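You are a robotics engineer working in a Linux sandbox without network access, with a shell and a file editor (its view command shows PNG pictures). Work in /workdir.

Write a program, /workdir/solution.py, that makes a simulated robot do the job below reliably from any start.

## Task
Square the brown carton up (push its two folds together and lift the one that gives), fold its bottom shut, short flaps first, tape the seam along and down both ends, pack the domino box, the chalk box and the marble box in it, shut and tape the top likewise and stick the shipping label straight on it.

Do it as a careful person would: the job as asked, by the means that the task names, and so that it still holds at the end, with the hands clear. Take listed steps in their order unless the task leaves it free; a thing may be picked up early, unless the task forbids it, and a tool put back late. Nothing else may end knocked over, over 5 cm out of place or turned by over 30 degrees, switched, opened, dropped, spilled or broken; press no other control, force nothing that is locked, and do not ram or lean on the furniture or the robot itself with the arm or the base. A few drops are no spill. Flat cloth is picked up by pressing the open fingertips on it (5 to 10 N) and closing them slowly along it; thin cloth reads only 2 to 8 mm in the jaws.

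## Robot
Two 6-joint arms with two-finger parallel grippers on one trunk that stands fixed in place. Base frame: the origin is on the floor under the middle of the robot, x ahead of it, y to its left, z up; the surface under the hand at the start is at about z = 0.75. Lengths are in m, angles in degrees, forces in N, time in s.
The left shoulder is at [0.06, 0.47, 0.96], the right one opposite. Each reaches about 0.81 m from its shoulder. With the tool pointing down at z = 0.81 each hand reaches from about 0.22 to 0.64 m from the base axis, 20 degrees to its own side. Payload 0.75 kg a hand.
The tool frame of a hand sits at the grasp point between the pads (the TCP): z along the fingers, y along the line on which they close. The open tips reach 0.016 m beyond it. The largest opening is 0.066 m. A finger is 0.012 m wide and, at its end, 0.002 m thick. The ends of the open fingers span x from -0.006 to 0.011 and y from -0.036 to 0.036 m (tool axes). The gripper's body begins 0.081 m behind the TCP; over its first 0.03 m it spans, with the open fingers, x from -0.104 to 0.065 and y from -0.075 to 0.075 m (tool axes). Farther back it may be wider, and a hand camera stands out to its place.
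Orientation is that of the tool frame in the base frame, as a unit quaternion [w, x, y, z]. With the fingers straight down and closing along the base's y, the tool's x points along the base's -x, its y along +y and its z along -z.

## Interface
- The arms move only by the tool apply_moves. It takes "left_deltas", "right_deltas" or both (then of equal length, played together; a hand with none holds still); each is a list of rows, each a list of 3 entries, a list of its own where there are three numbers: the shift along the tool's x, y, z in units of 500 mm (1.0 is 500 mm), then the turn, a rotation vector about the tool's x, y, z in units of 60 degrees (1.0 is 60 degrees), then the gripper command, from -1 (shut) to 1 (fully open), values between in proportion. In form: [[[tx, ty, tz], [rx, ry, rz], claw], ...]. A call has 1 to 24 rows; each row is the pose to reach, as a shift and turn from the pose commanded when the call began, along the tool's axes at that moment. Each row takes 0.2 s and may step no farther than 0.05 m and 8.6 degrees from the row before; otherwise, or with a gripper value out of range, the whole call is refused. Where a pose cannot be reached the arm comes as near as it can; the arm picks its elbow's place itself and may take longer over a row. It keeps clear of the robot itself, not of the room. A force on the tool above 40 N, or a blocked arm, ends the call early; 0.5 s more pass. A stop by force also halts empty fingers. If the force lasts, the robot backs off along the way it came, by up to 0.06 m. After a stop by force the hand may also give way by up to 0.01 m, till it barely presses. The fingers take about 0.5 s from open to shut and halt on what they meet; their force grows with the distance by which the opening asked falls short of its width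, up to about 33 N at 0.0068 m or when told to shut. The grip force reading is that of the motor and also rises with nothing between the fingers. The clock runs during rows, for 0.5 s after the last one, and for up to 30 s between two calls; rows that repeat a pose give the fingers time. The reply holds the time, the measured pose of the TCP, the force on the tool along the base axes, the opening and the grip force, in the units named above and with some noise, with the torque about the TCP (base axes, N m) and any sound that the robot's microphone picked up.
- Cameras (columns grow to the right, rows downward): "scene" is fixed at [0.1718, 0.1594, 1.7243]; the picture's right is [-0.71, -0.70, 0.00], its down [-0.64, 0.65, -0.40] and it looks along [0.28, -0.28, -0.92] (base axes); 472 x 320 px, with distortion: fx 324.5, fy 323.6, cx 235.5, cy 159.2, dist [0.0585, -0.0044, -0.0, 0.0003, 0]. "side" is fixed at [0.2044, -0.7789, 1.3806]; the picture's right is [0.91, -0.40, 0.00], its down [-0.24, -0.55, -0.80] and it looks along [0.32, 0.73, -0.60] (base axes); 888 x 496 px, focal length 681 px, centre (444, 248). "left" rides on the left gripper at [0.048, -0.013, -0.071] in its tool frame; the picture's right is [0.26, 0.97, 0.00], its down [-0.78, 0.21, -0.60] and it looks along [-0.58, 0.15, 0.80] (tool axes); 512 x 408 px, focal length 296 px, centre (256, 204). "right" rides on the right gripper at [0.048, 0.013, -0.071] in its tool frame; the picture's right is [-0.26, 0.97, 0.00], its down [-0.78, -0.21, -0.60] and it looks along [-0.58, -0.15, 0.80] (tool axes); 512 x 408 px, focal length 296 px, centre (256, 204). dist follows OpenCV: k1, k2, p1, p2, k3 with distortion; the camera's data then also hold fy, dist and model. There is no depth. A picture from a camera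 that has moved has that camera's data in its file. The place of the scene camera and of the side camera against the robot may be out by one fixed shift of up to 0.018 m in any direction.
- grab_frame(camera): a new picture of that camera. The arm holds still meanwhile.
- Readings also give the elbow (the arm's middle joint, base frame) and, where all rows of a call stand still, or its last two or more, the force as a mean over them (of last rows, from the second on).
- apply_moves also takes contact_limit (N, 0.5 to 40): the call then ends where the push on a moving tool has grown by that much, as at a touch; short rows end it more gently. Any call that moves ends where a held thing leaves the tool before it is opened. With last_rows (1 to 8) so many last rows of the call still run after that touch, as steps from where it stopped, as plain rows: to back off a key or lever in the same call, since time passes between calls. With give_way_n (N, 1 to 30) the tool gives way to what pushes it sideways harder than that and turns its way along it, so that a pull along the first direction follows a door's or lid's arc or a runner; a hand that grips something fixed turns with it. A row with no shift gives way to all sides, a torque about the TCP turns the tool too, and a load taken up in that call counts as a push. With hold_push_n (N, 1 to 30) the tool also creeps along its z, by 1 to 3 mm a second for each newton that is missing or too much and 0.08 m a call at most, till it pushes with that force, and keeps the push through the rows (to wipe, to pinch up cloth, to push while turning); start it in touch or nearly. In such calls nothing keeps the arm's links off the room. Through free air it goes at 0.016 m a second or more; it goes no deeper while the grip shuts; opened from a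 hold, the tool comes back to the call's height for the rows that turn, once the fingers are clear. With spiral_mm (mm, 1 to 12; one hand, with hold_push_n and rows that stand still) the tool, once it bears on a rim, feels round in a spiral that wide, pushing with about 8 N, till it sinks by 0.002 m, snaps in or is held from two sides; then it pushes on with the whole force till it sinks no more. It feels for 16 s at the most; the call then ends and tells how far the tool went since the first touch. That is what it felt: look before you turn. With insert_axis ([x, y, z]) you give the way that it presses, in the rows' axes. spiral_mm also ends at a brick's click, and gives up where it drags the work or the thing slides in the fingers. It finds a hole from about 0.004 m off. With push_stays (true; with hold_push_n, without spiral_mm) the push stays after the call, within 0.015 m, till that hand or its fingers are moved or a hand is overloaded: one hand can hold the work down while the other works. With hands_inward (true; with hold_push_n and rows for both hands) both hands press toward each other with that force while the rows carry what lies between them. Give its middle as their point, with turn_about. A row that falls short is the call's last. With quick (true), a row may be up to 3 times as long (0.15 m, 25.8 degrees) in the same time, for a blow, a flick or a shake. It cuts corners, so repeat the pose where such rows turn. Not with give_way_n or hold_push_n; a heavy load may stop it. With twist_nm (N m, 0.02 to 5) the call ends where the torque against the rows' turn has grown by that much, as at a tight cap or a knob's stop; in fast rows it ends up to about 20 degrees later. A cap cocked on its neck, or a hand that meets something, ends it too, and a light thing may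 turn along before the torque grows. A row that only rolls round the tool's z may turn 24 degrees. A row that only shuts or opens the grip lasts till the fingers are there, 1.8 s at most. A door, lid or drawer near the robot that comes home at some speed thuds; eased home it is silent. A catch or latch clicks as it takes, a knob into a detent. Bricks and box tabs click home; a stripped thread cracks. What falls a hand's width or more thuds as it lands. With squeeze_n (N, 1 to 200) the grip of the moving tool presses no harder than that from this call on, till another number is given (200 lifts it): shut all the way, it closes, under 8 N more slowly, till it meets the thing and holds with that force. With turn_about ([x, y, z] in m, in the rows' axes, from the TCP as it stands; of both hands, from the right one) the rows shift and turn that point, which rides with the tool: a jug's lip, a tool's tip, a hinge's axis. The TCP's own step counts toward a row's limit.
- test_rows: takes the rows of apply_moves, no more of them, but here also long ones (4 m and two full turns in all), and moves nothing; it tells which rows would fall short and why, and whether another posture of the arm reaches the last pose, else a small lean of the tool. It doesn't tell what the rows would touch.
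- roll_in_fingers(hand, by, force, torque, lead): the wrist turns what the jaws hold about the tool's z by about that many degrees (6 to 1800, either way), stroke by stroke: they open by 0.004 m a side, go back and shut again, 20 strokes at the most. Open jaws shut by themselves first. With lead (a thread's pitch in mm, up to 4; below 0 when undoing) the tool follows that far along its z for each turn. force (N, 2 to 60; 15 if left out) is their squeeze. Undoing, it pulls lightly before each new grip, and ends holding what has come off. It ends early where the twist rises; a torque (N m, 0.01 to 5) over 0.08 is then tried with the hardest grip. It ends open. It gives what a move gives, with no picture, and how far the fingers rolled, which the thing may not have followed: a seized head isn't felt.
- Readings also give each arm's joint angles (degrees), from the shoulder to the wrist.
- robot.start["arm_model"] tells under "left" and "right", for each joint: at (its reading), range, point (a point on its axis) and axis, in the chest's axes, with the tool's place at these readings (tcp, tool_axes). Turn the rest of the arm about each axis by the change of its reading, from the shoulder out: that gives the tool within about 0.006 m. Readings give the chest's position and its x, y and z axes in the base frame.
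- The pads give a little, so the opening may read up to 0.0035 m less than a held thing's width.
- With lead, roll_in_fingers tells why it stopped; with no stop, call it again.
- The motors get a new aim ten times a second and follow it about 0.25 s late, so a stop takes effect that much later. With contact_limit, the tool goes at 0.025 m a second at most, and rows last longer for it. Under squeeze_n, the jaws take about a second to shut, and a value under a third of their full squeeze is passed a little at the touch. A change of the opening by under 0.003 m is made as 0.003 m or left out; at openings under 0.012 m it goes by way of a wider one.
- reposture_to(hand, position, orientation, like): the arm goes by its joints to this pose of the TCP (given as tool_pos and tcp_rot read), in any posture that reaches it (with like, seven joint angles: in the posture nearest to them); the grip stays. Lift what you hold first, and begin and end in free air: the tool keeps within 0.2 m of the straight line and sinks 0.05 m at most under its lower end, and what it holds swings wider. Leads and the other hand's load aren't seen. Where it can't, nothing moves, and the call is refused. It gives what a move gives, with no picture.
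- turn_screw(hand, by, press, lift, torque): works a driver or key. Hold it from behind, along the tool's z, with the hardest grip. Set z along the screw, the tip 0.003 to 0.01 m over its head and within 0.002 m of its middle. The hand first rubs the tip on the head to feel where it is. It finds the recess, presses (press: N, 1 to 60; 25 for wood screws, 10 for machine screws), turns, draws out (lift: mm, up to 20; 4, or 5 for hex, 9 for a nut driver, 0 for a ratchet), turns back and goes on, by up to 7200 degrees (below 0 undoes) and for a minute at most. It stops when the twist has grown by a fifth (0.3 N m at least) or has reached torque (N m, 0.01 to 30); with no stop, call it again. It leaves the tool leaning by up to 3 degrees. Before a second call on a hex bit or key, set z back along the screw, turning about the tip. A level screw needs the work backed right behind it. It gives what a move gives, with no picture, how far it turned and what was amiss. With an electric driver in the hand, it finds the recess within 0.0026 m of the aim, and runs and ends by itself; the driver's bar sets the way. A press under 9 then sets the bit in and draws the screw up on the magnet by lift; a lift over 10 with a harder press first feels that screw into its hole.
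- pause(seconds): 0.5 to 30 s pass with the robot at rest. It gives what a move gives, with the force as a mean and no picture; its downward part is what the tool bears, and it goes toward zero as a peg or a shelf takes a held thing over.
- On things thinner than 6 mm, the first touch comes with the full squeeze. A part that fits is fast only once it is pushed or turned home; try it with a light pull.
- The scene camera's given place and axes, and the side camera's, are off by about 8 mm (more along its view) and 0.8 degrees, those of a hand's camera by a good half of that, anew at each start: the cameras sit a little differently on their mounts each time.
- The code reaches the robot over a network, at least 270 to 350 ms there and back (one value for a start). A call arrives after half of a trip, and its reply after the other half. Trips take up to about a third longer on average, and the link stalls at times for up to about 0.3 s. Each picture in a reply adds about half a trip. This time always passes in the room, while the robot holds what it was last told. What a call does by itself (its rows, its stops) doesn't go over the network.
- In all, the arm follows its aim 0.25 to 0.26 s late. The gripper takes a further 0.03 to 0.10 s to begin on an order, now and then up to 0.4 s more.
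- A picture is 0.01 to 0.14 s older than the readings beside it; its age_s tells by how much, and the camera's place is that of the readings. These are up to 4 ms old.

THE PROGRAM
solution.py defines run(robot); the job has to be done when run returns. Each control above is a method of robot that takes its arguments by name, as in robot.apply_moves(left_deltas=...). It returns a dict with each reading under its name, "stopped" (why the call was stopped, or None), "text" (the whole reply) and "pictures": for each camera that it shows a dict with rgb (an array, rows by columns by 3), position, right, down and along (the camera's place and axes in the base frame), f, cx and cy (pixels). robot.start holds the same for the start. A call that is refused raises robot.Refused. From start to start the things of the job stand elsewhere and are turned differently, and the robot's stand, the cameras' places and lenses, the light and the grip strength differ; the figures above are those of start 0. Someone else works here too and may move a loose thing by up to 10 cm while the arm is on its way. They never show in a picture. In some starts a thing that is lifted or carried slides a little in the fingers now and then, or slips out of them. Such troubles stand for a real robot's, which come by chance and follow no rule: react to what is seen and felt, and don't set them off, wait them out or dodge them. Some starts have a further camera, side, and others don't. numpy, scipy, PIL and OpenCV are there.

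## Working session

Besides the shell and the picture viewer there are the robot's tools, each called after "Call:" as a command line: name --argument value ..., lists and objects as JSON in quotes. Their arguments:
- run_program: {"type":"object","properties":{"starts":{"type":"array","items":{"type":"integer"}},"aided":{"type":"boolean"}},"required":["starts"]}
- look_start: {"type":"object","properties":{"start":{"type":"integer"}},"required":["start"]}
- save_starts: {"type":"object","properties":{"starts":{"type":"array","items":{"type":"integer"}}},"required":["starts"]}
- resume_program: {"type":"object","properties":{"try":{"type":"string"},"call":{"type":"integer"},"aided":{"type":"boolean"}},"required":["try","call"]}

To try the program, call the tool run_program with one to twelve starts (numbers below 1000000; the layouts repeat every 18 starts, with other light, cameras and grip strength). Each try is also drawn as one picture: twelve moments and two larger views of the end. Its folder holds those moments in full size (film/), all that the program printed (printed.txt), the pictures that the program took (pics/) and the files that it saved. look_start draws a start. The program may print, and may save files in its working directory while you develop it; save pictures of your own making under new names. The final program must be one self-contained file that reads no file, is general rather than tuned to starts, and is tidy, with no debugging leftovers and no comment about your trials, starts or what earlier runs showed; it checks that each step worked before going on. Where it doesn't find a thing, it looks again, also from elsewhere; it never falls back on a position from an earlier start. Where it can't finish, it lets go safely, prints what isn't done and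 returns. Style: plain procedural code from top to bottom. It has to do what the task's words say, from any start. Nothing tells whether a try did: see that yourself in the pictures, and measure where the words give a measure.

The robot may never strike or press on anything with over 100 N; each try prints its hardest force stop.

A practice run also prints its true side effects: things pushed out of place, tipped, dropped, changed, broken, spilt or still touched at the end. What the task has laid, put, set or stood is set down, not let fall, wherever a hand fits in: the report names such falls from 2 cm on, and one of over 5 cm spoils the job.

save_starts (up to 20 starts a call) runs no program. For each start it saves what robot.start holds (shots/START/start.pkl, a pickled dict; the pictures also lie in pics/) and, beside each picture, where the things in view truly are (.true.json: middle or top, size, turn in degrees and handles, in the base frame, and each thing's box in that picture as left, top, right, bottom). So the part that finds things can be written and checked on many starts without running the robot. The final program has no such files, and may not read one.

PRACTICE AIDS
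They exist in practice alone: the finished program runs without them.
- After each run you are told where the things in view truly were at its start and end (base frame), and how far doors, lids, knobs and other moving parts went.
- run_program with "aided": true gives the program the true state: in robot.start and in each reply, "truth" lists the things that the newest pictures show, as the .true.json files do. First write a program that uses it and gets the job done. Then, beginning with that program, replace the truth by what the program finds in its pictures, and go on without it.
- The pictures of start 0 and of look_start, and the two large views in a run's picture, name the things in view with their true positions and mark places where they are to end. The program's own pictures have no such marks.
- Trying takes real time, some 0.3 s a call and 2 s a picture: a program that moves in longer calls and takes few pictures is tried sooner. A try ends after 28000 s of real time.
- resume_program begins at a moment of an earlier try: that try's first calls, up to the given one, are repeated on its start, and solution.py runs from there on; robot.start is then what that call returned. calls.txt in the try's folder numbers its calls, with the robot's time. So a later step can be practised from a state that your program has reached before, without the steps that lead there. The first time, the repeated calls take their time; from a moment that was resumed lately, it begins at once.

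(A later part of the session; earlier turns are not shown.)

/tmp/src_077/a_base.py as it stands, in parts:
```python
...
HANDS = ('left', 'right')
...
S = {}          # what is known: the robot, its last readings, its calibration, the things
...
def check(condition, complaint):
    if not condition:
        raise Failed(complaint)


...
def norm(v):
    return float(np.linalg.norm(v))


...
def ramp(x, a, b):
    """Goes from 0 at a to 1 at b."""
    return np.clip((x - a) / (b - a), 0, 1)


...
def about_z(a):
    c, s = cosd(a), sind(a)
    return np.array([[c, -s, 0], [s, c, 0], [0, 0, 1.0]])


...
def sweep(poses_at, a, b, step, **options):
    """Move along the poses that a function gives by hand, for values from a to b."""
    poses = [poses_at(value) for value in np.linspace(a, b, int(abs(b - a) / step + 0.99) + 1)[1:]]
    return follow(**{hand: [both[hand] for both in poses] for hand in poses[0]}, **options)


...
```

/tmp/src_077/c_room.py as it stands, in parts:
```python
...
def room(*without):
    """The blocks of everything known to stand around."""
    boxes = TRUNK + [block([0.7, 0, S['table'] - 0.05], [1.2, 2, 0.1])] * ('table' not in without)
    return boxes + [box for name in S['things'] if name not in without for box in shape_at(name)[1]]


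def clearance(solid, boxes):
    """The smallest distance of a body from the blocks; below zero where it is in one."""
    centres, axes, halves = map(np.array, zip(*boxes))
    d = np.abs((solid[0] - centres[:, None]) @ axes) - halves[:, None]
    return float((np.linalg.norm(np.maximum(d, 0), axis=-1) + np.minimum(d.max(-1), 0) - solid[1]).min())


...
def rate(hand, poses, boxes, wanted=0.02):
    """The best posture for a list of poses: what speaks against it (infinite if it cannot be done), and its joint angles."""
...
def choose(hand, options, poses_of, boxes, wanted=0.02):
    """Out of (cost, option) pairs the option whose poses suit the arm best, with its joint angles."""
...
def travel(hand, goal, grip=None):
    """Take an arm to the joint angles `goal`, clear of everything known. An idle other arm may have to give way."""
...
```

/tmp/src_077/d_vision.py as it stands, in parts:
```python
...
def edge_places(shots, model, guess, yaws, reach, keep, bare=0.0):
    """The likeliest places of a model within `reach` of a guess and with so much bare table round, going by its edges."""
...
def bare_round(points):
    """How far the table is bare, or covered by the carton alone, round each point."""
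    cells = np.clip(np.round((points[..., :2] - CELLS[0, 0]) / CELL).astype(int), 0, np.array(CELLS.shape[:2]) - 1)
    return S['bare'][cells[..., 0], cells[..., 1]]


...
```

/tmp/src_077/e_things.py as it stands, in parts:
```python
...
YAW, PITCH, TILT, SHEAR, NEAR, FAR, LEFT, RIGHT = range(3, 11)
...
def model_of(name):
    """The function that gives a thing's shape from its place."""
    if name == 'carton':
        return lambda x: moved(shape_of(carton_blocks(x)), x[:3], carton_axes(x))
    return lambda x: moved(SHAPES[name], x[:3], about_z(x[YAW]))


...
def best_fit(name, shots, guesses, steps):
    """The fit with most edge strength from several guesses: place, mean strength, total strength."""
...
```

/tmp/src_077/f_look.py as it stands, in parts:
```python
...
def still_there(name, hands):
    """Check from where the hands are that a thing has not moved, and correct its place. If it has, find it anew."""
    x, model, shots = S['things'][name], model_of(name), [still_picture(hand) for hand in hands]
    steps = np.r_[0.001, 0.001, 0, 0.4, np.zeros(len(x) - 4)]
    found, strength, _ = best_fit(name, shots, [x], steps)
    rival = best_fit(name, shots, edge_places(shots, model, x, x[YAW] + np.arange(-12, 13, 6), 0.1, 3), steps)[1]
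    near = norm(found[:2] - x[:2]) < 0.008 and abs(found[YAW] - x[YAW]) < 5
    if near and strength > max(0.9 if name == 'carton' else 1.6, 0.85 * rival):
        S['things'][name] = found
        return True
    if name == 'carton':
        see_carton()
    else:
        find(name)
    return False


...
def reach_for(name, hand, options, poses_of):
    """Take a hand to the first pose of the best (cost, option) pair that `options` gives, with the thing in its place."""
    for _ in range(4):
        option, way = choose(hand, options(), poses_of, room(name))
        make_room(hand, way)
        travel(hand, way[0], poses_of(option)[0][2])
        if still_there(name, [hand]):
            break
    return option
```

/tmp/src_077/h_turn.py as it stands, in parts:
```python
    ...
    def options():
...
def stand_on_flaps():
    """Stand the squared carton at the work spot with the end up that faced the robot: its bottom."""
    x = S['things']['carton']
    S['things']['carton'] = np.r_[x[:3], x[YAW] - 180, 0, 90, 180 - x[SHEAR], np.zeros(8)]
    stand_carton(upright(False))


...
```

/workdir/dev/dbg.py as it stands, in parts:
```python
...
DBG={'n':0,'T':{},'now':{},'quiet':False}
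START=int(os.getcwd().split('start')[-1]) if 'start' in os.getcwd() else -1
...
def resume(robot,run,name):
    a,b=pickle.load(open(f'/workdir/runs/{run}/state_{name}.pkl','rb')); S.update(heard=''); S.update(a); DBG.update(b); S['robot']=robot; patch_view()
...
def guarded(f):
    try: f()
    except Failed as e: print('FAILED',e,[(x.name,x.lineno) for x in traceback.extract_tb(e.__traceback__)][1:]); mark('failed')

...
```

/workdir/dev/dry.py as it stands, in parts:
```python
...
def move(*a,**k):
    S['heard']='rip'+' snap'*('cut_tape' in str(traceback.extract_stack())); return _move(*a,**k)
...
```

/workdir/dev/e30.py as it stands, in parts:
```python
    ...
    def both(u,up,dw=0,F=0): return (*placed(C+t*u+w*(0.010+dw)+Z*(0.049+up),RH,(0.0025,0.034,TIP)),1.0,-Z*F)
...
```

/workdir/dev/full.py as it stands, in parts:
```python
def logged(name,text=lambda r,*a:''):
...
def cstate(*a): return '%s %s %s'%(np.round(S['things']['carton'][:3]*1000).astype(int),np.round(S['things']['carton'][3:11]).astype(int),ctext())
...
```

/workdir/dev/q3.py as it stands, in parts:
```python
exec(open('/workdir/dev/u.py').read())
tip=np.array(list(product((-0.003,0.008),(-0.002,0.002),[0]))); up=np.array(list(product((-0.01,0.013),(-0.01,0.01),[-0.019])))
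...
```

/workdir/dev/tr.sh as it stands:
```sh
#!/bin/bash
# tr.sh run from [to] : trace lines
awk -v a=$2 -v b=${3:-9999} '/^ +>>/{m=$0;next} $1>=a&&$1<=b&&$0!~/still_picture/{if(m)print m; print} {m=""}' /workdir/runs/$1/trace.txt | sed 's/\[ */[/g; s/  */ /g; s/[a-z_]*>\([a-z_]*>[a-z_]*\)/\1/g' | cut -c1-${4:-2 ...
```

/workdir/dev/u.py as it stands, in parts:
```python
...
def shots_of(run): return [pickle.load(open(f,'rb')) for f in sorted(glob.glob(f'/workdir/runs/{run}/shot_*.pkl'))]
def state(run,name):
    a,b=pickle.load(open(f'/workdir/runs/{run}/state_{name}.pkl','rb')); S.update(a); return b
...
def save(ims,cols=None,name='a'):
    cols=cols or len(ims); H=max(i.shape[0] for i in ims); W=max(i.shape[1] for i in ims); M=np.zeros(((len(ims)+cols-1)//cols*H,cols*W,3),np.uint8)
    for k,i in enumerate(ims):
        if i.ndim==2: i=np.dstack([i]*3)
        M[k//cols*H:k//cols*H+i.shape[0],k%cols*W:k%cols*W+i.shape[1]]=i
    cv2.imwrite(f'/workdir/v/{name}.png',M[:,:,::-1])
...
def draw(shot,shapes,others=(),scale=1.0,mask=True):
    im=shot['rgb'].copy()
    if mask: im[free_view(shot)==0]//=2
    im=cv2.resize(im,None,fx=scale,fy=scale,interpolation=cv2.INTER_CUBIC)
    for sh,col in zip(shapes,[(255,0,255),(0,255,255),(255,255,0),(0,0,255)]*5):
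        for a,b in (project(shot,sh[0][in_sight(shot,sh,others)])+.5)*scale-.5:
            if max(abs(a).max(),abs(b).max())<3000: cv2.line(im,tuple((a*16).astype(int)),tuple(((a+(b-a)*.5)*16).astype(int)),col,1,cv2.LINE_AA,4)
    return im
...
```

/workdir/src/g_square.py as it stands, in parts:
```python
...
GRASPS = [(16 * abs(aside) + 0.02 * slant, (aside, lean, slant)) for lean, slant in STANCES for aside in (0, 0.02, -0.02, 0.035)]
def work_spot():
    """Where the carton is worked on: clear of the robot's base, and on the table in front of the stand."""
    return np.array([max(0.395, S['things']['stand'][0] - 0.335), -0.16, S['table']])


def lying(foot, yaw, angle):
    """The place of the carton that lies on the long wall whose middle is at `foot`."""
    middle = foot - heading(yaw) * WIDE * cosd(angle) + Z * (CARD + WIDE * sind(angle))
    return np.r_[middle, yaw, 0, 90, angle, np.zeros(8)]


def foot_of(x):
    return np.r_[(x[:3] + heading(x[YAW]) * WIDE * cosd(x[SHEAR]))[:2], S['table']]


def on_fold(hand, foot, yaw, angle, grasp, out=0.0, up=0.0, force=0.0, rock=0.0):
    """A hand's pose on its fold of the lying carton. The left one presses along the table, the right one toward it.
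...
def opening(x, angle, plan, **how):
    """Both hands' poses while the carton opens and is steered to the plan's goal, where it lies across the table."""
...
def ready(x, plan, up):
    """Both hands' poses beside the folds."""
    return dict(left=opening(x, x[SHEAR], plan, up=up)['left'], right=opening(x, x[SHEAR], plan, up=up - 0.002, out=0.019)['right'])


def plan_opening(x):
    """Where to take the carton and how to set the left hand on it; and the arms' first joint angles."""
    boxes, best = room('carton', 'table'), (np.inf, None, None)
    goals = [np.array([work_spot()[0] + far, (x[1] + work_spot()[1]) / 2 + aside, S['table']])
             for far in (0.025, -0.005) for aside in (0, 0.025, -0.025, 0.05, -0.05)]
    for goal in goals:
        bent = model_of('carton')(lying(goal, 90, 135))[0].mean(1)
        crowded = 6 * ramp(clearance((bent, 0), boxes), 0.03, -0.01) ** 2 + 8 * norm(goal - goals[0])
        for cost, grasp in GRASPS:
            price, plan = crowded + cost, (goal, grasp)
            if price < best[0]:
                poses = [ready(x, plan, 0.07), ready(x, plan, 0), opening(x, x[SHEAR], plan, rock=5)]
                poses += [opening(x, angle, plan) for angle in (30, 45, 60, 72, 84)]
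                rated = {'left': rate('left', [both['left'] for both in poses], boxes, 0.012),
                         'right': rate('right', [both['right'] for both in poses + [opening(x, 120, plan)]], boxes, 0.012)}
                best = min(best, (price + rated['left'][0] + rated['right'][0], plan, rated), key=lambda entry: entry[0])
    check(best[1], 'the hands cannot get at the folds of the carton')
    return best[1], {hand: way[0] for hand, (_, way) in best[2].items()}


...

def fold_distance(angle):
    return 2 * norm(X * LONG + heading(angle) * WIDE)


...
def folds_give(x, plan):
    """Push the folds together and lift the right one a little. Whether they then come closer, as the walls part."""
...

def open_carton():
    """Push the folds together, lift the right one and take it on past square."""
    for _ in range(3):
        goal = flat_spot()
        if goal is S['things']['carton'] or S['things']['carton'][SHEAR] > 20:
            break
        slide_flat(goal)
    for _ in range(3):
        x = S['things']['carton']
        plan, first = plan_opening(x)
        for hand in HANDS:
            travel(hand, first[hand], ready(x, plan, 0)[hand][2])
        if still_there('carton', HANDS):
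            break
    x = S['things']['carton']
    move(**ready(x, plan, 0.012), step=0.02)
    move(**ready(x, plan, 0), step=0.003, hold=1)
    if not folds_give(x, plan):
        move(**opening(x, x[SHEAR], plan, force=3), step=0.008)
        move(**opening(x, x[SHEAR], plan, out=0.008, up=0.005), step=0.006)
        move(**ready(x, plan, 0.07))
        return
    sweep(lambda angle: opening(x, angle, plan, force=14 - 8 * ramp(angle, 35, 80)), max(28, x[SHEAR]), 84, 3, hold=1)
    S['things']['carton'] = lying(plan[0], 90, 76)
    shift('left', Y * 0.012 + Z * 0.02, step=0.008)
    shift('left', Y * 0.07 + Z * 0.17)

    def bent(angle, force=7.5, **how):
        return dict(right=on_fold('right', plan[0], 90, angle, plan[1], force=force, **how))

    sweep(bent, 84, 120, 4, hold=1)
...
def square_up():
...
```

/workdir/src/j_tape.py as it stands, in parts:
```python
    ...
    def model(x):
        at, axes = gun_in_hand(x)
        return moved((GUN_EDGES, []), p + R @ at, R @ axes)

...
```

Call:
resume_program --try "077_start0" --call 38 --aided true

```text
start 0: the program ran to its end; ended at 336 s after 141 calls; force stops 0; side effects: none; picture: runs/082_start0/film.png
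truly, at the start (base frame, m): brown carton middle [0.44, -0.107, 0.752], turned -120.0 degrees; domino box middle [0.322, 0.154, 0.773], turned -97.0 degrees; brown carton inside top [0.402, -0.085, 0.828], turned -120.0 degrees; chalk box middle [0.41, 0.123, 0.77], turned -90.0 degrees; marble box middle [0.423, 0.232, 0.778], turned -86.0 degrees; shipping label middle [0.537, 0.139, 0.831], turned -94.0 degrees; black packing board middle [0.439, 0.181, 0.753], turned -94.0 degrees; brown carton front bottom flap middle [0.363, -0.063, 0.752], turned to 0.0 degrees (shut 90.0, open 0.0); label feeder middle [0.563, 0.137, 0.793], turned -94.0 degrees; brown carton left bottom flap middle [0.384, -0.035, 0.758], turned to 0.0 degrees (shut 90.0, open 0.0); brown carton back bottom flap middle [0.289, -0.193, 0.761], turned to 0.0 degrees (shut 90.0, open 0.0); brown carton left wall middle [0.458, -0.077, 0.758], turned to 2.0 degrees (shut 90.0, open 0.0); brown carton back wall middle [0.366, -0.237, 0.761], turned to 178.0 degrees (shut 90.0, open 0.0); brown carton right bottom flap middle [0.275, -0.226, 0.754], turned to -0.0 degrees (shut 90.0, open 0.0); brown carton right wall middle [0.348, -0.268, 0.754], turned to 2.0 degrees (shut 90.0, open 0.0); brown carton left top flap middle [0.531, -0.119, 0.758], turned to 0.0 degrees (shut 90.0, open 0.0)
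truly, at the end (base frame, m): brown carton middle [0.441, -0.114, 0.752], turned -118.0 degrees; domino box middle [0.322, 0.154, 0.773], turned -97.0 degrees; brown carton inside top [0.402, -0.093, 0.828], turned -118.0 degrees; chalk box middle [0.41, 0.123, 0.77], turned -90.0 degrees; marble box middle [0.423, 0.232, 0.778], turned -86.0 degrees; shipping label middle [0.537, 0.139, 0.831], turned -94.0 degrees; brown carton left bottom flap middle [0.382, -0.043, 0.758], turned to 0.0 degrees (shut 90.0, open 0.0); label feeder middle [0.563, 0.137, 0.793], turned -94.0 degrees; black packing board middle [0.439, 0.181, 0.753], turned -94.0 degrees; brown carton left wall middle [0.457, -0.083, 0.758], turned to 2.0 degrees (shut 90.0, open 0.0); brown carton front bottom flap middle [0.362, -0.073, 0.752], turned to 0.0 degrees (shut 90.0, open 0.0); brown carton right top flap middle [0.43, -0.317, 0.754], turned to -0.0 degrees (shut 90.0, open 0.0); brown carton back top flap middle [0.45, -0.288, 0.761], turned to 0.0 degrees (shut 90.0, open 0.0); brown carton right wall middle [0.355, -0.278, 0.754], turned to 2.0 degrees (shut 90.0, open 0.0); brown carton back wall middle [0.372, -0.247, 0.761], turned to 178.0 degrees (shut 90.0, open 0.0); brown carton left top flap middle [0.533, -0.122, 0.758], turned to 0.0 degrees (shut 90.0, open 0.0)
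truly, parts that move: brown carton front bottom flap turns from 90 (shut) to 0 (open) degrees: 0 at the start, 0 to 0 on the way, 0 at the end; brown carton left bottom flap turns from 90 (shut) to 0 (open) degrees: 0 at the start, 0 to 0 on the way, 0 at the end; brown carton back bottom flap turns from 90 (shut) to 0 (open) degrees: 0 at the start, 0 to 0 on the way, 0 at the end; brown carton left wall turns from 90 (shut) to 0 (open) degrees: 2 at the start, 2 to 2 on the way, 2 at the end; brown carton back wall turns from 90 (shut) to 0 (open) degrees: 178 at the start, 178 to 178 on the way, 178 at the end; brown carton right bottom flap turns from 90 (shut) to 0 (open) degrees: -0 at the start, -0 to -0 on the way, -0 at the end; brown carton right wall turns from 90 (shut) to 0 (open) degrees: 2 at the start, 2 to 2 on the way, 2 at the end; brown carton left top flap turns from 90 (shut) to 0 (open) degrees: 0 at the start, 0 to 0 on the way, 0 at the end
FAILED the hands cannot get at the folds of the carton [('stages', 2230), ('g', 2201), ('square_up', 1365), ('g', 2201), ('open_carton', 1308), ('plan_opening', 1240), ('check', 20)]
```

```bash
cd /workdir && cat runs/082_start0/log.txt; bash dev/tr.sh 082_start0 39 56 220
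```

```text
47 see_carton [ 399 -180  752] [59  0 90  2  0  0  0  0] C[ 403 -172  756] y60.2 up[ 0  0 90] th2 
47 still_there carton
56 see_carton [ 399 -180  752] [59  0 90  2  0  0  0  0] C[ 403 -172  756] y60.2 up[ 0  0 90] th2 
56 still_there carton
65 see_carton [ 399 -180  752] [59  0 90  2  0  0  0  0] C[ 403 -172  756] y60.2 up[ 0  0 90] th2 
65 still_there carton
74 see_carton [ 399 -180  752] [59  0 90  2  0  0  0  0] C[ 403 -172  756] y60.2 up[ 0  0 90] th2 
74 still_there carton
85 see_carton [ 400 -180  758] [60  0 90  2  0  0  0  0] C[ 405 -174  756] y60.9 up[ 0  0 90] th2 
85 slide_flat [ 0.395 -0.18   0.755 90.   ] [ 400 -180  758] [60  0 90  2  0  0  0  0] C[ 405 -174  756] y60.9 up[ 0  0 90] th2 
94 see_carton [ 399 -181  758] [60  0 90  2  0  0  0  0] C[ 405 -174  756] y60.9 up[ 0  0 90] th2 
94 still_there carton
103 see_carton [ 401 -181  752] [60  0 90  2  0  0  0  0] C[ 405 -174  756] y60.9 up[ 0  0 90] th2 
103 still_there carton
112 see_carton [ 402 -182  752] [60  0 90  2  0  0  0  0] C[ 405 -174  756] y60.9 up[ 0  0 90] th2 
112 still_there carton
121 see_carton [ 401 -182  752] [60  0 90  2  0  0  0  0] C[ 405 -174  756] y60.9 up[ 0  0 90] th2 
121 still_there carton
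132 see_carton [ 401 -183  757] [61  0 90  2  0  0  0  0] C[ 406 -177  756] y61.8 up[ 0  0 90] th2 
132 slide_flat [ 0.395 -0.18   0.758 90.   ] [ 401 -183  757] [61  0 90  2  0  0  0  0] C[ 406 -177  756] y61.8 up[ 0  0 90] th2 
141 see_carton [ 402 -185  752] [61  0 90  2  0  0  0  0] C[ 406 -177  756] y61.8 up[ 0  0 90] th2 
141 still_there carton
150 see_carton [ 403 -185  752] [61  0 90  2  0  0  0  0] C[ 406 -177  756] y61.8 up[ 0  0 90] th2 
150 still_there carton
159 see_carton [ 403 -184  753] [61  0 90  2  0  0  0  0] C[ 406 -177  756] y61.8 up[ 0  0 90] th2 
159 still_there carton
168 see_carton [ 402 -185  752] [61  0 90  2  0  0  0  0] C[ 406 -177  756] y61.8 up[ 0  0 90] th2 
168 still_there carton
179 see_carton [ 402 -187  750] [62  0 90  2  0  0  0  0] C[ 406 -180  756] y62.5 up[ 0  0 90] th2 
179 slide_flat [ 0.395 -0.183  0.757 90.   ] [ 402 -187  750] [62  0 90  2  0  0  0  0] C[ 406 -180  756] y62.5 up[ 0  0 90] th2 
39 t=59 g>square_upg>open_cartong>slide_flatreach_for>travel R [398 -183 914] e[-2 -2 -1] F[-6 -5 -2] g66.0 | C[403 -173 756] y60.2 up[0 0 90] th2 
42 t=67 g>square_upg>open_cartong>slide_flatreach_for>gstill_there>gsee_carton>look>travel L [325 -25 1019] e[2 0 0] F[-4 5 0] g66.0 | C[403 -173 756] y60.2 up[0 0 90] th2 
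45 t=72 g>square_upg>open_cartong>slide_flatreach_for>gstill_there>gsee_carton>look>travel R [407 -352 1035] e[2 -1 1] F[0 0 -4] g66.0 | C[403 -172 756] y60.2 up[0 0 90] th2 
48 t=79 g>square_upg>open_cartong>slide_flatreach_for>travel R [402 -179 917] e[1 3 2] F[0 0 3] g66.0 | C[403 -173 756] y60.2 up[0 0 90] th2 
51 t=83 g>square_upg>open_cartong>slide_flatreach_for>gstill_there>gsee_carton>look>travel L [327 -26 1016] e[3 0 1] F[2 -1 1] g66.0 | C[403 -173 756] y60.2 up[0 0 90] th2 
54 t=88 g>square_upg>open_cartong>slide_flatreach_for>gstill_there>gsee_carton>look>travel R [408 -354 1030] e[1 -2 0] F[0 1 -4] g66.0 | C[403 -172 756] y60.2 up[0 0 90] th2 
```

```bash
cd /workdir && bash dev/tr.sh 082_start0 74 81 220; cat > /tmp/q.py <<'E'
exec(open('/workdir/dev/u.py').read())
state('077_start0','survey1'); sh=shots_of('082_start0'); s=sh[0]; S['things']=s['things']; print(s['n'])
x=S['things']['carton']; steps = np.r_[0.001, 0.001, 0, 0.4, np.zeros(len(x) - 4)]; model=model_of('carton')
f=best_fit('carton',[s],[x],steps); print(f[0][:4],f[1:],x[:4])
r=best_fit('carton', [s], edge_places([s], model, x, x[YAW] + np.arange(-12, 13, 6), 0.1, 3), steps); print(r[0][:4],r[1:])
save([draw(s,[model(f[0]),model(r[0])],scale=1.5)])
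E
python /tmp/q.py
```

```text
75 t=127 g>square_upg>open_cartong>slide_flat>set_on R [402 -183 782] e[1 -1 -1] F[-6 -4 2] g66.0 | C[403 -173 756] y60.2 up[0 0 90] th2 
76 t=128 g>square_upg>open_cartong>slide_flat>set_on R [403 -182 777] e[2 0 3] F[-3 -4 8] g66.0 | C[403 -172 756] y60.2 up[0 0 90] th2 
77 t=130 g>square_upg>open_cartong>slide_flat>set_on R [403 -181 777] e[2 0 2] F[-3 -5 14] g66.0 | C[403 -172 756] y60.2 up[0 0 90] th2 
78 t=134 g>square_upg>open_cartong>slide_flat R [395 -174 777] e[-2 5 2] F[0 3 11] g66.0 | C[405 -172 756] y60.8 up[0 0 90] th2 
79 t=136 g>square_upg>open_cartong>slide_flat>lift_off R [398 -183 874] e[0 -3 -1] F[-1 0 -4] g66.0 | C[405 -174 756] y60.9 up[0 0 90] th2 
80 t=138 g>square_upg>open_cartong>slide_flatg>see_cartonlook>travel L [410 59 960] e[1 2 -2] F[-7 4 0] g66.0 | C[405 -174 756] y60.9 up[0 0 90] th2 
41
[ 0.3971 -0.1786  0.7554 58.5942] (0.7801640447654932, 55.39164717835001) [ 0.398  -0.1795  0.7554 59.4588]
[ 0.3971 -0.1785  0.7554 58.5895] (0.7795407278056226, 55.3473916741992)
```

View /workdir/v/a.png

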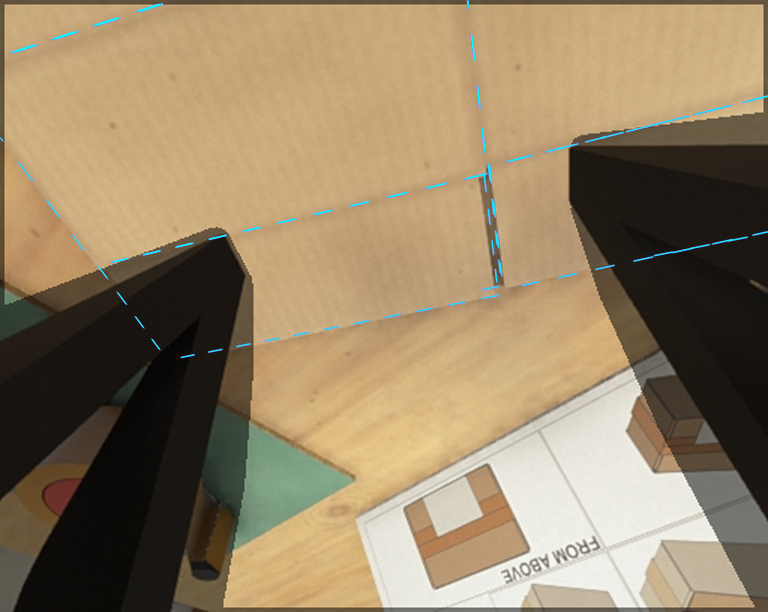

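```bash
cd /workdir
python - <<'E'
s=open('src/g_square.py').read()
a=s.index('def plan_opening'); b=s.index('def fold_distance')
s=s[:a]+'''def come_to_folds(plans, poses_of):
    """Set both hands beside the folds. Gives that one of some (cost, plan) pairs whose further poses suit the arms best."""
    for tries in range(4):
        x, boxes, best = S['things']['carton'], room('carton', 'table'), (np.inf, None, None)
        for price, plan in sorted(plans(x), key=lambda pair: pair[0]):
            if price < best[0]:
                poses = [ready(x, plan, 0.07), ready(x, plan, 0), *poses_of(x, plan)]
                rated = {hand: rate(hand, [both[hand] for both in poses if hand in both], boxes, 0.012) for hand in HANDS}
                best = min(best, (price + rated['left'][0] + rated['right'][0], plan, rated), key=lambda entry: entry[0])
        _, plan, rated = best
        check(plan, 'the hands cannot get at the folds of the carton')
        for hand in HANDS:
            travel(hand, rated[hand][1][0], ready(x, plan, 0)[hand][2])
        if tries == 3 or still_there('carton', HANDS):
            break
    move(**ready(S['things']['carton'], plan, 0.012), step=0.02)
    move(**ready(S['things']['carton'], plan, 0), step=0.003, hold=1)
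    return plan


def leave_folds(x, plan):
    move(**opening(x, x[SHEAR], plan, force=3), step=0.008)
    move(**opening(x, x[SHEAR], plan, out=0.008, up=0.005), step=0.006)
    move(**ready(x, plan, 0.07))


def flat_spot():
    """The place for the flat carton, between the boards, at which the left hand gets best at its fold."""
    def cost(place):
        ends = place[:3] + np.array(list(product((-0.185, 0.185), (0, 0.12), [0]))) @ about_z(place[YAW]).T
        stance = min(price + rate('left', [on_fold('left', foot_of(place), place[YAW], 2, grasp, rock=rock) for rock in (-3, 5)], boxes)[0]
                     for price, grasp in GRASPS)
        return stance + 5 * ramp(bare_round(ends).min(), 0.025, 0) ** 2 + (place is not x) * (0.8 + 6 * norm(place[:2] - x[:2]))

    x, boxes = S['things']['carton'], room('carton', 'table')
    return min([x] + [np.r_[work_spot()[0] + far, x[1] + aside, x[2], 90, x[PITCH:]]
                      for far in (-0.025, 0, 0.025) for aside in np.arange(-0.05, 0.031, 0.01)], key=cost)


def slide_flat(goal):
    """Hold the flat carton lightly by its folds and slide it to the goal."""
    plans = [(price + lean / 30, (goal[:3], (aside, lean, slant))) for price, (aside, _, slant) in GRASPS for lean in (0, 5, 10)]
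    plan = come_to_folds(lambda x: plans, lambda x, plan: [ready(goal, plan, 0)])
    x = S['things']['carton']
    move(**opening(x, 2.6, plan, force=1), step=0.003, hold=1)
    move(**opening(x, 4, plan, force=7), step=0.003, hold=1)
    sweep(lambda part: opening(x + (goal - x) * part, 4, plan, force=7), 0, 1, 0.06, hold=1)
    S['things']['carton'] = goal
    leave_folds(goal, plan)


'''+s[b:]
a=s.index('def open_carton'); b=s.index("    sweep(lambda angle: opening(x, angle, plan, force=14")
s=s[:a]+'''def open_carton():
    """Push the folds together, lift the right one and take it on past square."""
    def plans(x):
        for far, aside in product((0, -0.03), (0, 0.025, -0.025, 0.05, -0.05)):
            goal = np.array([work_spot()[0] + 0.025 + far, (x[1] + work_spot()[1]) / 2 + aside, S['table']])
            bent = model_of('carton')(lying(goal, 90, 135))[0].mean(1)
            crowded = 6 * ramp(clearance((bent, 0), room('carton', 'table')), 0.03, -0.01) ** 2 + 8 * np.hypot(far, aside)
            yield from ((crowded + price, (goal, grasp)) for price, grasp in GRASPS)

    def poses_of(x, plan):
        return [opening(x, x[SHEAR], plan, rock=5), *(opening(x, angle, plan) for angle in (30, 45, 60, 72, 84)),
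                dict(right=opening(x, 120, plan)['right'])]

    spot = flat_spot()
    if spot is not S['things']['carton'] and spot[SHEAR] < 10:
        slide_flat(spot)
    plan = come_to_folds(plans, poses_of)
    x = S['things']['carton']
    if not folds_give(x, plan):
        return leave_folds(x, plan)
'''+s[b:]
open('src/g_square.py','w').write(s)
s=open('src/f_look.py').read()
s=s.replace("max(0.9 if name == 'carton' else 1.6, 0.85 * rival)","max(0.5 if name == 'carton' else 1.6, 0.85 * rival)")
s=s.replace("""    for _ in range(4):
        option, way = choose(hand, options(), poses_of, room(name))""","""    for tries in range(4):
        option, way = choose(hand, options(), poses_of, room(name))""").replace("        if still_there(name, [hand]):\n            break\n    return option","        if tries == 3 or still_there(name, [hand]):\n            return option")
open('src/f_look.py','w').write(s)
E
cat > dev/e60.py <<'E'
def stages():
    DBG['worst']={}
    say('   ',S['things']['carton'][:4],flat_spot()[:4])
    global come_to_folds
    if not hasattr(come_to_folds,'o'):
        o=come_to_folds
        def come_to_folds(*a): r=o(*a); say('   ',r); return r
        come_to_folds.o=1
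    square_up(); stand_on_flaps(); say('   ',{k:(round(v[0]),v[1]) for k,v in DBG['worst'].items()})
E
time python dev/dry.py e60.py $(cat dev/all.txt)
```

```text
009_start0
    [ 0.3978 -0.1815  0.7567 59.1523] [ 0.395  -0.1815  0.7567 90.    ]
    (array([ 0.395 , -0.1815,  0.7567]), (0, 0, 36))
    (array([ 0.42  , -0.1958,  0.7507]), (0, 16, 0))
    {'lim': (13, 'open_carton:155'), 'l:chalk box': (12, 'slide_flat:104'), 'l:label': (16, 'slide_flat:103'), 'l:domino box': (13, 'slide_flat:104'), 'r:trunk': (19, 'carry_carton:60')}
    ok, robot time 124 cpu 5
009_start1
    [ 0.3634 -0.0871  0.7546 90.0019] [ 0.3634 -0.0871  0.7546 90.0019]
    (array([ 0.42  , -0.1235,  0.7486]), (0, 16, 0))
    {'r:gun': (17, 'come_to_folds:74'), 'l:chalk box': (18, 'folds_give:126'), 'lim': (16, 'carry_carton:64'), 'r:trunk': (16, 'carry_carton:60')}
    ok, robot time 112 cpu 5
060_start2
    [ 0.4241 -0.2042  0.7603 74.9174] [ 0.42   -0.1942  0.7603 90.    ]
    (array([ 0.42  , -0.1942,  0.7603]), (0, 5, 24))
    (array([ 0.42  , -0.2021,  0.7543]), (0, 16, 0))
    {'lim': (12, 'open_carton:155'), 'l:label': (23, 'folds_give:126'), 'l:chalk box': (13, 'open_carton:157'), 'r:trunk': (21, 'reach_for:145')}
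    ok, robot time 124 cpu 5
060_start3
    [ 0.4222 -0.1381  0.7576 81.1553] [ 0.4222 -0.1381  0.7576 81.1553]
    (array([ 0.42  , -0.149 ,  0.7516]), (0, 16, 0))
    {'lim': (10, 'look:24'), 'l:domino box': (7, 'open_carton:157'), 'l:chalk box': (18, 'open_carton:155'), 'r:trunk': (20, 'carry_carton:60')}
    ok, robot time 114 cpu 5
060_start4
    [ 0.4277 -0.1984  0.7598 58.9188] [ 0.42   -0.1884  0.7598 90.    ]
    (array([ 0.42  , -0.1884,  0.7598]), (0, 0, 36))
    (array([ 0.42  , -0.1992,  0.7538]), (0, 16, 0))
    {'lim': (9, 'come_to_folds:74'), 'l:domino box': (13, 'slide_flat:104'), 'l:chalk box': (19, 'slide_flat:104'), 'r:trunk': (20, 'carry_carton:59')}
    ok, robot time 124 cpu 4
060_start5
    [  0.5255  -0.2361   0.7584 120.5027] [ 0.3911 -0.2461  0.7584 90.    ]
    FAILED [('square_up', 199), ('open_carton', 150), ('slide_flat', 100), ('come_to_folds', 7), ('come_to_folds', 68), ('check', 20)] the hands cannot get at the folds of the carton
060_start6
    [ 0.4498 -0.132   0.758  94.9278] [ 0.4498 -0.132   0.758  94.9278]
    (array([ 0.42 , -0.146,  0.752]), (0, 16, 0))
    {'lim': (15, 'look:24'), 'r:trunk': (20, 'carry_carton:60')}
    ok, robot time 113 cpu 5
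009_start7
    [ 0.4691 -0.149   0.7577 90.1446] [ 0.42   -0.159   0.7577 90.    ]
    (array([ 0.42  , -0.159 ,  0.7577]), (0, 0, 12))
    (array([ 0.42  , -0.1845,  0.7517]), (0, 16, 0))
    {'lim': (14, 'slide_flat:102'), 'l:chalk box': (13, 'folds_give:126'), 'l:domino box': (23, 'folds_give:126'), 'r:trunk': (20, 'carry_carton:60')}
    ok, robot time 123 cpu 6
060_start8
    [ 0.463  -0.1123  0.7568 73.4198] [ 0.463  -0.1123  0.7568 73.4198]
    (array([ 0.42  , -0.1361,  0.7508]), (0, 17, 12))
    {'lim': (15, 'look:24'), 'l:chalk box': (23, 'folds_give:126'), 'l:label': (22, 'folds_give:126'), 'r:trunk': (19, 'carry_carton:60')}
    ok, robot time 115 cpu 5
real	0m41.203s
user	0m41.025s
sys	0m0.078s
```

```bash
cd /workdir && sed -i 's/for lean in (0, 5, 10)\]/for lean in (0, 6, 12, 20)]/' src/g_square.py && python dev/dry.py e60.py 060_start5:survey && cat dev/full.py > dev/e63.py; cat >> dev/e63.py <<'E'
logged('see_carton',cstate); logged('come_to_folds',lambda r,*a:'%s %s'%(r,cstate()))
def stages(): open_carton(); print(cstate())
def run(robot):
    resume(robot,'077_start%d'%START,'survey1'); DBG['quiet']=True; guarded(stages)
E
bash dev/mk.sh e63.py
```

```text
060_start5
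    [  0.5255  -0.2361   0.7584 120.5027] [ 0.3911 -0.2461  0.7584 90.    ]
    (array([ 0.3911, -0.2461,  0.7584]), (0, 20, 0))
    (array([ 0.4111, -0.253 ,  0.7524]), (0.035, 16, 0))
    {'lim': (8, 'come_to_folds:74'), 'l:domino box': (9, 'open_carton:157'), 'r:trunk': (20, 'carry_carton:60')}
    ok, robot time 127 cpu 5
```

Call:
resume_program --try "077_start0" --call 38 --aided true

```text
start 0: the program ran to its end; ended at 165 s after 52 calls; force stops 0; side effects: none; picture: runs/083_start0/film.png
truly, at the start (base frame, m): brown carton middle [0.44, -0.107, 0.752], turned -120.0 degrees; domino box middle [0.322, 0.154, 0.773], turned -97.0 degrees; brown carton inside top [0.402, -0.085, 0.828], turned -120.0 degrees; chalk box middle [0.41, 0.123, 0.77], turned -90.0 degrees; marble box middle [0.423, 0.232, 0.778], turned -86.0 degrees; shipping label middle [0.537, 0.139, 0.831], turned -94.0 degrees; black packing board middle [0.439, 0.181, 0.753], turned -94.0 degrees; brown carton front bottom flap middle [0.363, -0.063, 0.752], turned to 0.0 degrees (shut 90.0, open 0.0); label feeder middle [0.563, 0.137, 0.793], turned -94.0 degrees; brown carton left bottom flap middle [0.384, -0.035, 0.758], turned to 0.0 degrees (shut 90.0, open 0.0); brown carton back bottom flap middle [0.289, -0.193, 0.761], turned to 0.0 degrees (shut 90.0, open 0.0); brown carton left wall middle [0.458, -0.077, 0.758], turned to 2.0 degrees (shut 90.0, open 0.0); brown carton back wall middle [0.366, -0.237, 0.761], turned to 178.0 degrees (shut 90.0, open 0.0); brown carton right bottom flap middle [0.275, -0.226, 0.754], turned to -0.0 degrees (shut 90.0, open 0.0); brown carton right wall middle [0.348, -0.268, 0.754], turned to 2.0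 degrees (shut 90.0, open 0.0); brown carton left top flap middle [0.531, -0.119, 0.758], turned to 0.0 degrees (shut 90.0, open 0.0)
truly, at the end (base frame, m): brown carton middle [0.419, -0.203, 0.752], turned -89.0 degrees; domino box middle [0.322, 0.154, 0.773], turned -97.0 degrees; chalk box middle [0.41, 0.123, 0.77], turned -90.0 degrees; marble box middle [0.423, 0.232, 0.778], turned -86.0 degrees; shipping label middle [0.537, 0.139, 0.831], turned -94.0 degrees; brown carton right wall middle [0.421, -0.329, 0.827], turned to 79.4 degrees (shut 90.0, open 0.0); brown carton back wall middle [0.419, -0.231, 0.903], turned to 100.6 degrees (shut 90.0, open 0.0); brown carton right top flap middle [0.506, -0.327, 0.827], turned to -0.0 degrees (shut 90.0, open 0.0); brown carton right bottom flap middle [0.336, -0.33, 0.827], turned to 0.2 degrees (shut 90.0, open 0.0); brown carton left wall middle [0.417, -0.105, 0.828], turned to 79.4 degrees (shut 90.0, open 0.0); brown carton back top flap middle [0.508, -0.229, 0.903], turned to 0.1 degrees (shut 90.0, open 0.0); brown carton back bottom flap middle [0.331, -0.232, 0.903], turned to 0.1 degrees (shut 90.0, open 0.0); brown carton left top flap middle [0.502, -0.104, 0.828], turned to 0.0 degrees (shut 90.0, open 0.0); brown carton left bottom flap middle [0.332, -0.107, 0.828], turned to 0.0 degrees (shut 90.0, open 0.0); red tape gun middle [0.413, -0.526, 0.785], turned 10.0 degrees; label feeder middle [0.563, 0.137, 0.793], turned -94.0 degrees
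truly, parts that move: brown carton front bottom flap turns from 90 (shut) to 0 (open) degrees: 0 at the start, 0 to 0.5 on the way, 0.5 at the end; brown carton left bottom flap turns from 90 (shut) to 0 (open) degrees: 0 at the start, 0 to 0 on the way, 0 at the end; brown carton back bottom flap turns from 90 (shut) to 0 (open) degrees: 0 at the start, 0 to 0.1 on the way, 0.1 at the end; brown carton left wall turns from 90 (shut) to 0 (open) degrees: 2 at the start, 2 to 128.3 on the way, 79.4 at the end; brown carton back wall turns from 90 (shut) to 0 (open) degrees: 178 at the start, 51.7 to 178 on the way, 100.6 at the end; brown carton right bottom flap turns from 90 (shut) to 0 (open) degrees: -0 at the start, -0 to 0.2 on the way, 0.2 at the end; brown carton right wall turns from 90 (shut) to 0 (open) degrees: 2 at the start, 2 to 128.3 on the way, 79.4 at the end; brown carton left top flap turns from 90 (shut) to 0 (open) degrees: 0 at the start, 0 to 0 on the way, 0 at the end
[ 420 -210  826] [90  0 90 76  0  0  0  0] C[ 419 -217  827] y-89.0 up[ 0  0 90] th79
```

```bash
cd /workdir; cat runs/083_start0/log.txt; bash dev/tr.sh 083_start0 39 90 200
```

```text
46 come_to_folds (array([ 0.395 , -0.1795,  0.7554]), (0, 0, 24)) [ 397 -177  755] [59  0 90  2  0  0  0  0] C[ 403 -172  756] y60.2 up[ 0  0 90] th2 
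52 slide_flat [ 0.395 -0.18   0.755 90.   ] [ 395 -180  755] [90  0 90  2  0  0  0  0] C[ 405 -166  756] y-88.8 up[ 0  0 90] th2 
64 see_carton [ 402 -173  754] [90  0 90  2  0  0  0  0] C[ 405 -166  756] y-88.8 up[ 0  0 90] th2 
64 still_there carton
72 come_to_folds (array([ 0.42  , -0.1914,  0.7494]), (0, 16, 0)) [ 400 -172  754] [90  0 90  2  0  0  0  0] C[ 405 -166  756] y-88.8 up[ 0  0 90] th2 
83 folds_give (True, (0, 16, 0))
90 open_carton [ 420 -210  826] [90  0 90 76  0  0  0  0] C[ 419 -217  827] y-89.0 up[ 0  0 90] th79 
39 t=59 g>open_cartong>slide_flatg>come_to_folds>travel L [488 -7 835] e[-3 3 -1] F[-7 8 2] g0.0 | C[403 -172 756] y60.2 up[0 0 90] th2 
40 t=64 g>open_cartong>slide_flatg>come_to_folds>travel R [292 -357 839] e[-2 -2 0] F[-4 -3 1] g29.9 | C[403 -172 756] y60.2 up[0 0 90] th2 
45 t=70 g>open_cartong>slide_flatg>come_to_folds L [488 -6 775] e[-2 2 -3] F[1 -1 2] g0.0 R [294 -352 784] e[3 0 3] F[1 1 3] g29.9 | C[403 -172 756] y60.2 up[0 0 90] th2 
46 t=72 g>open_cartong>slide_flatg>come_to_folds L [489 -6 761] e[-1 2 -5] F[-11 13 8] g0.0 R [294 -351 769] e[2 1 0] F[2 1 2] g29.9 | C[403 -172 756] y60.2 up[0 0 90] th2 
47 t=74 g>open_cartong>slide_flat L [492 -4 762] e[2 4 -5] F[7 -6 -3] g0.0 R [302 -337 773] e[1 -1 1] F[-6 -5 2] g29.9 | C[409 -165 757] y59.8 up[0 0 90] th2 
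48 t=76 g>open_cartong>slide_flat L [492 -2 762] e[1 5 -5] F[10 -1 -4] g0.0 R [302 -336 774] e[1 0 -1] F[-6 -9 -5] g29.9 | C[409 -164 757] y59.9 up[0 0 90] th2 
49 t=80 g>open_cartong>slide_flat>sweep L [390 16 762] e[2 3 -4] F[3 2 -5] g0.0 R [397 -367 778] e[2 -2 2] F[-6 -8 2] g29.9 | C[405 -166 759] y-89.4 up[-1 0 89] th2 
50 t=82 g>open_cartong>slide_flat>leave_folds L [389 17 762] e[1 3 -5] F[4 -6 -4] g0.0 R [400 -366 772] e[5 -1 2] F[1 -3 3] g29.9 | C[406 -165 756] y-88.9 up[0 0 90] th2 
51 t=83 g>open_cartong>slide_flat>leave_folds L [388 19 774] e[0 -3 3] F[4 -9 -3] g0.0 R [396 -374 777] e[1 -1 1] F[6 3 -5] g29.9 | C[405 -166 756] y-88.8 up[0 0 90] th2 
52 t=84 g>open_cartong>slide_flat>leave_folds L [387 9 839] e[-2 -5 2] F[0 0 -4] g0.0 R [395 -385 840] e[0 -1 1] F[-2 1 -5] g29.9 | C[405 -166 756] y-88.8 up[0 0 90] th2 
53 t=86 g>open_cartong>come_to_folds>travel L [396 16 840] e[1 -1 3] F[2 -3 -3] g0.0 | C[405 -166 756] y-88.8 up[0 0 90] th2 
54 t=87 g>open_cartong>come_to_folds>travel R [397 -384 841] e[2 0 3] F[2 0 0] g29.9 | C[405 -166 756] y-88.8 up[0 0 90] th2 
59 t=98 g>open_cartong>come_to_foldsg>still_thereg>see_cartonlook>travel L [396 -3 1015] e[0 0 0] F[7 -6 0] g66.0 | C[405 -166 756] y-88.9 up[0 0 90] th2 
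62 t=103 g>open_cartong>come_to_foldsg>still_thereg>see_cartonlook>travel R [394 -361 1026] e[0 -2 -2] F[7 -1 0] g66.0 | C[405 -166 756] y-88.8 up[0 0 90] th2 
65 t=112 g>open_cartong>come_to_folds>travel L [402 25 836] e[0 0 -1] F[-5 6 1] g0.0 | C[405 -166 756] y-88.8 up[0 0 90] th2 
66 t=115 g>open_cartong>come_to_folds>travel R [402 -376 841] e[-1 1 3] F[-6 -1 1] g29.9 | C[405 -166 756] y-88.8 up[0 0 90] th2 
71 t=121 g>open_cartong>come_to_folds L [400 25 778] e[1 0 -1] F[0 -1 2] g0.0 R [402 -376 784] e[1 0 3] F[2 1 3] g29.9 | C[405 -166 756] y-88.8 up[0 0 90] th2 
72 t=123 g>open_cartong>come_to_folds L [398 27 765] e[-1 2 -2] F[0 2 16] g0.0 R [402 -376 769] e[0 1 0] F[0 0 2] g29.9 | C[405 -166 756] y-88.8 up[0 0 90] th2 
73 t=126 g>open_cartong>folds_give L [398 27 765] e[-1 2 -2] F[2 0 2] g0.0 R [402 -359 773] e[1 -1 1] F[-6 -5 1] g29.9 | C[405 -158 756] y-88.9 up[0 0 90] th2 
74 t=127 g>open_cartong>folds_give L [398 27 765] e[-1 1 -2] F[4 3 -3] g0.0 R [402 -358 776] e[1 -1 0] F[3 -6 -6] g29.9 | C[406 -158 758] y-89.3 up[0 0 90] th2 
75 t=129 g>open_cartong>folds_give L [399 26 766] e[0 1 -1] F[-2 13 -4] g0.0 R [403 -358 782] e[2 -1 1] F[5 -10 -4] g29.9 | C[407 -158 761] y-89.3 up[-1 0 89] th2 
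76 t=130 g>open_cartong>folds_give L [401 27 767] e[3 1 0] F[-1 16 -4] g0.0 R [403 -358 785] e[2 -1 2] F[7 -13 -3] g29.9 | C[408 -157 763] y-89.5 up[-2 0 88] th2 
77 t=131 g>open_cartong>folds_give L [402 26 767] e[3 1 0] F[-4 24 -4] g0.0 R [402 -358 786] e[1 -2 0] F[4 -19 -3] g29.9 | C[408 -158 764] y-89.9 up[-1 0 89] th2 
78 t=133 g>open_cartong>folds_give L [405 26 765] e[6 1 -2] F[-8 30 4] g0.0 R [402 -358 786] e[1 -2 0] F[1 -20 -4] g29.9 | C[409 -158 762] y89.9 up[-2 0 88] th2 
79 t=135 g>open_cartong>folds_give L [405 27 765] e[6 0 -1] F[7 12 -5] g0.0 R [402 -358 787] e[1 -2 0] F[1 -20 -3] g29.9 | C[409 -158 763] y89.9 up[0 0 90] th7 
80 t=136 g>open_cartong>folds_give L [406 28 765] e[7 2 -2] F[-7 29 3] g0.0 R [405 -356 787] e[3 0 0] F[3 -20 -3] g29.9 | C[411 -157 763] y-90.0 up[0 0 90] th7 
81 t=139 g>open_cartong>folds_give L [404 27 765] e[5 2 -2] F[3 16 -3] g0.0 R [405 -353 806] e[4 -1 1] F[0 -19 -2] g29.9 | C[410 -155 773] y-89.5 up[0 0 90] th14 
82 t=141 g>open_cartong>folds_give L [404 27 764] e[5 2 -2] F[9 5 -5] g0.0 R [405 -348 822] e[4 -2 1] F[-2 -16 0] g30.3 | C[410 -153 781] y-89.5 up[0 0 90] th21 
83 t=143 g>open_cartong>folds_give L [402 28 765] e[3 3 -3] F[2 14 -6] g0.0 R [405 -340 838] e[4 0 3] F[0 -15 1] g29.9 | C[409 -148 789] y-89.4 up[0 0 90] th28 
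84 t=148 g>open_carton>sweep L [423 -64 767] e[3 2 -2] F[1 5 0] g0.0 R [420 -323 917] e[0 2 0] F[-4 -7 12] g29.9 | C[427 -191 833] y88.9 up[3 0 87] th85 
85 t=150 g>open_carton>shift L [421 -55 793] e[1 -1 5] F[6 -7 -4] g0.0 | C[425 -189 828] y89.9 up[0 0 90] th82 
86 t=152 g>open_carton>shift L [418 17 963] e[-2 0 4] F[6 -6 -2] g0.0 | C[425 -189 828] y89.9 up[0 0 90] th82 
87 t=155 g>open_carton>sweep R [414 -229 889] e[-6 6 -8] F[-6 -5 3] g29.9 | C[417 -153 813] y-89.6 up[0 0 90] th128 
88 t=160 g>open_carton | C[417 -153 812] y-89.6 up[0 0 90] th128 
89 t=163 g>open_carton>sweep R [420 -397 910] e[0 -1 1] F[7 3 -1] g29.9 | C[419 -217 827] y-89.0 up[0 0 90] th79 
90 t=165 g>open_carton>shift R [418 -398 976] e[-2 -1 -3] F[0 -1 -4] g29.9 | C[419 -217 827] y-89.0 up[0 0 90] th79 
```

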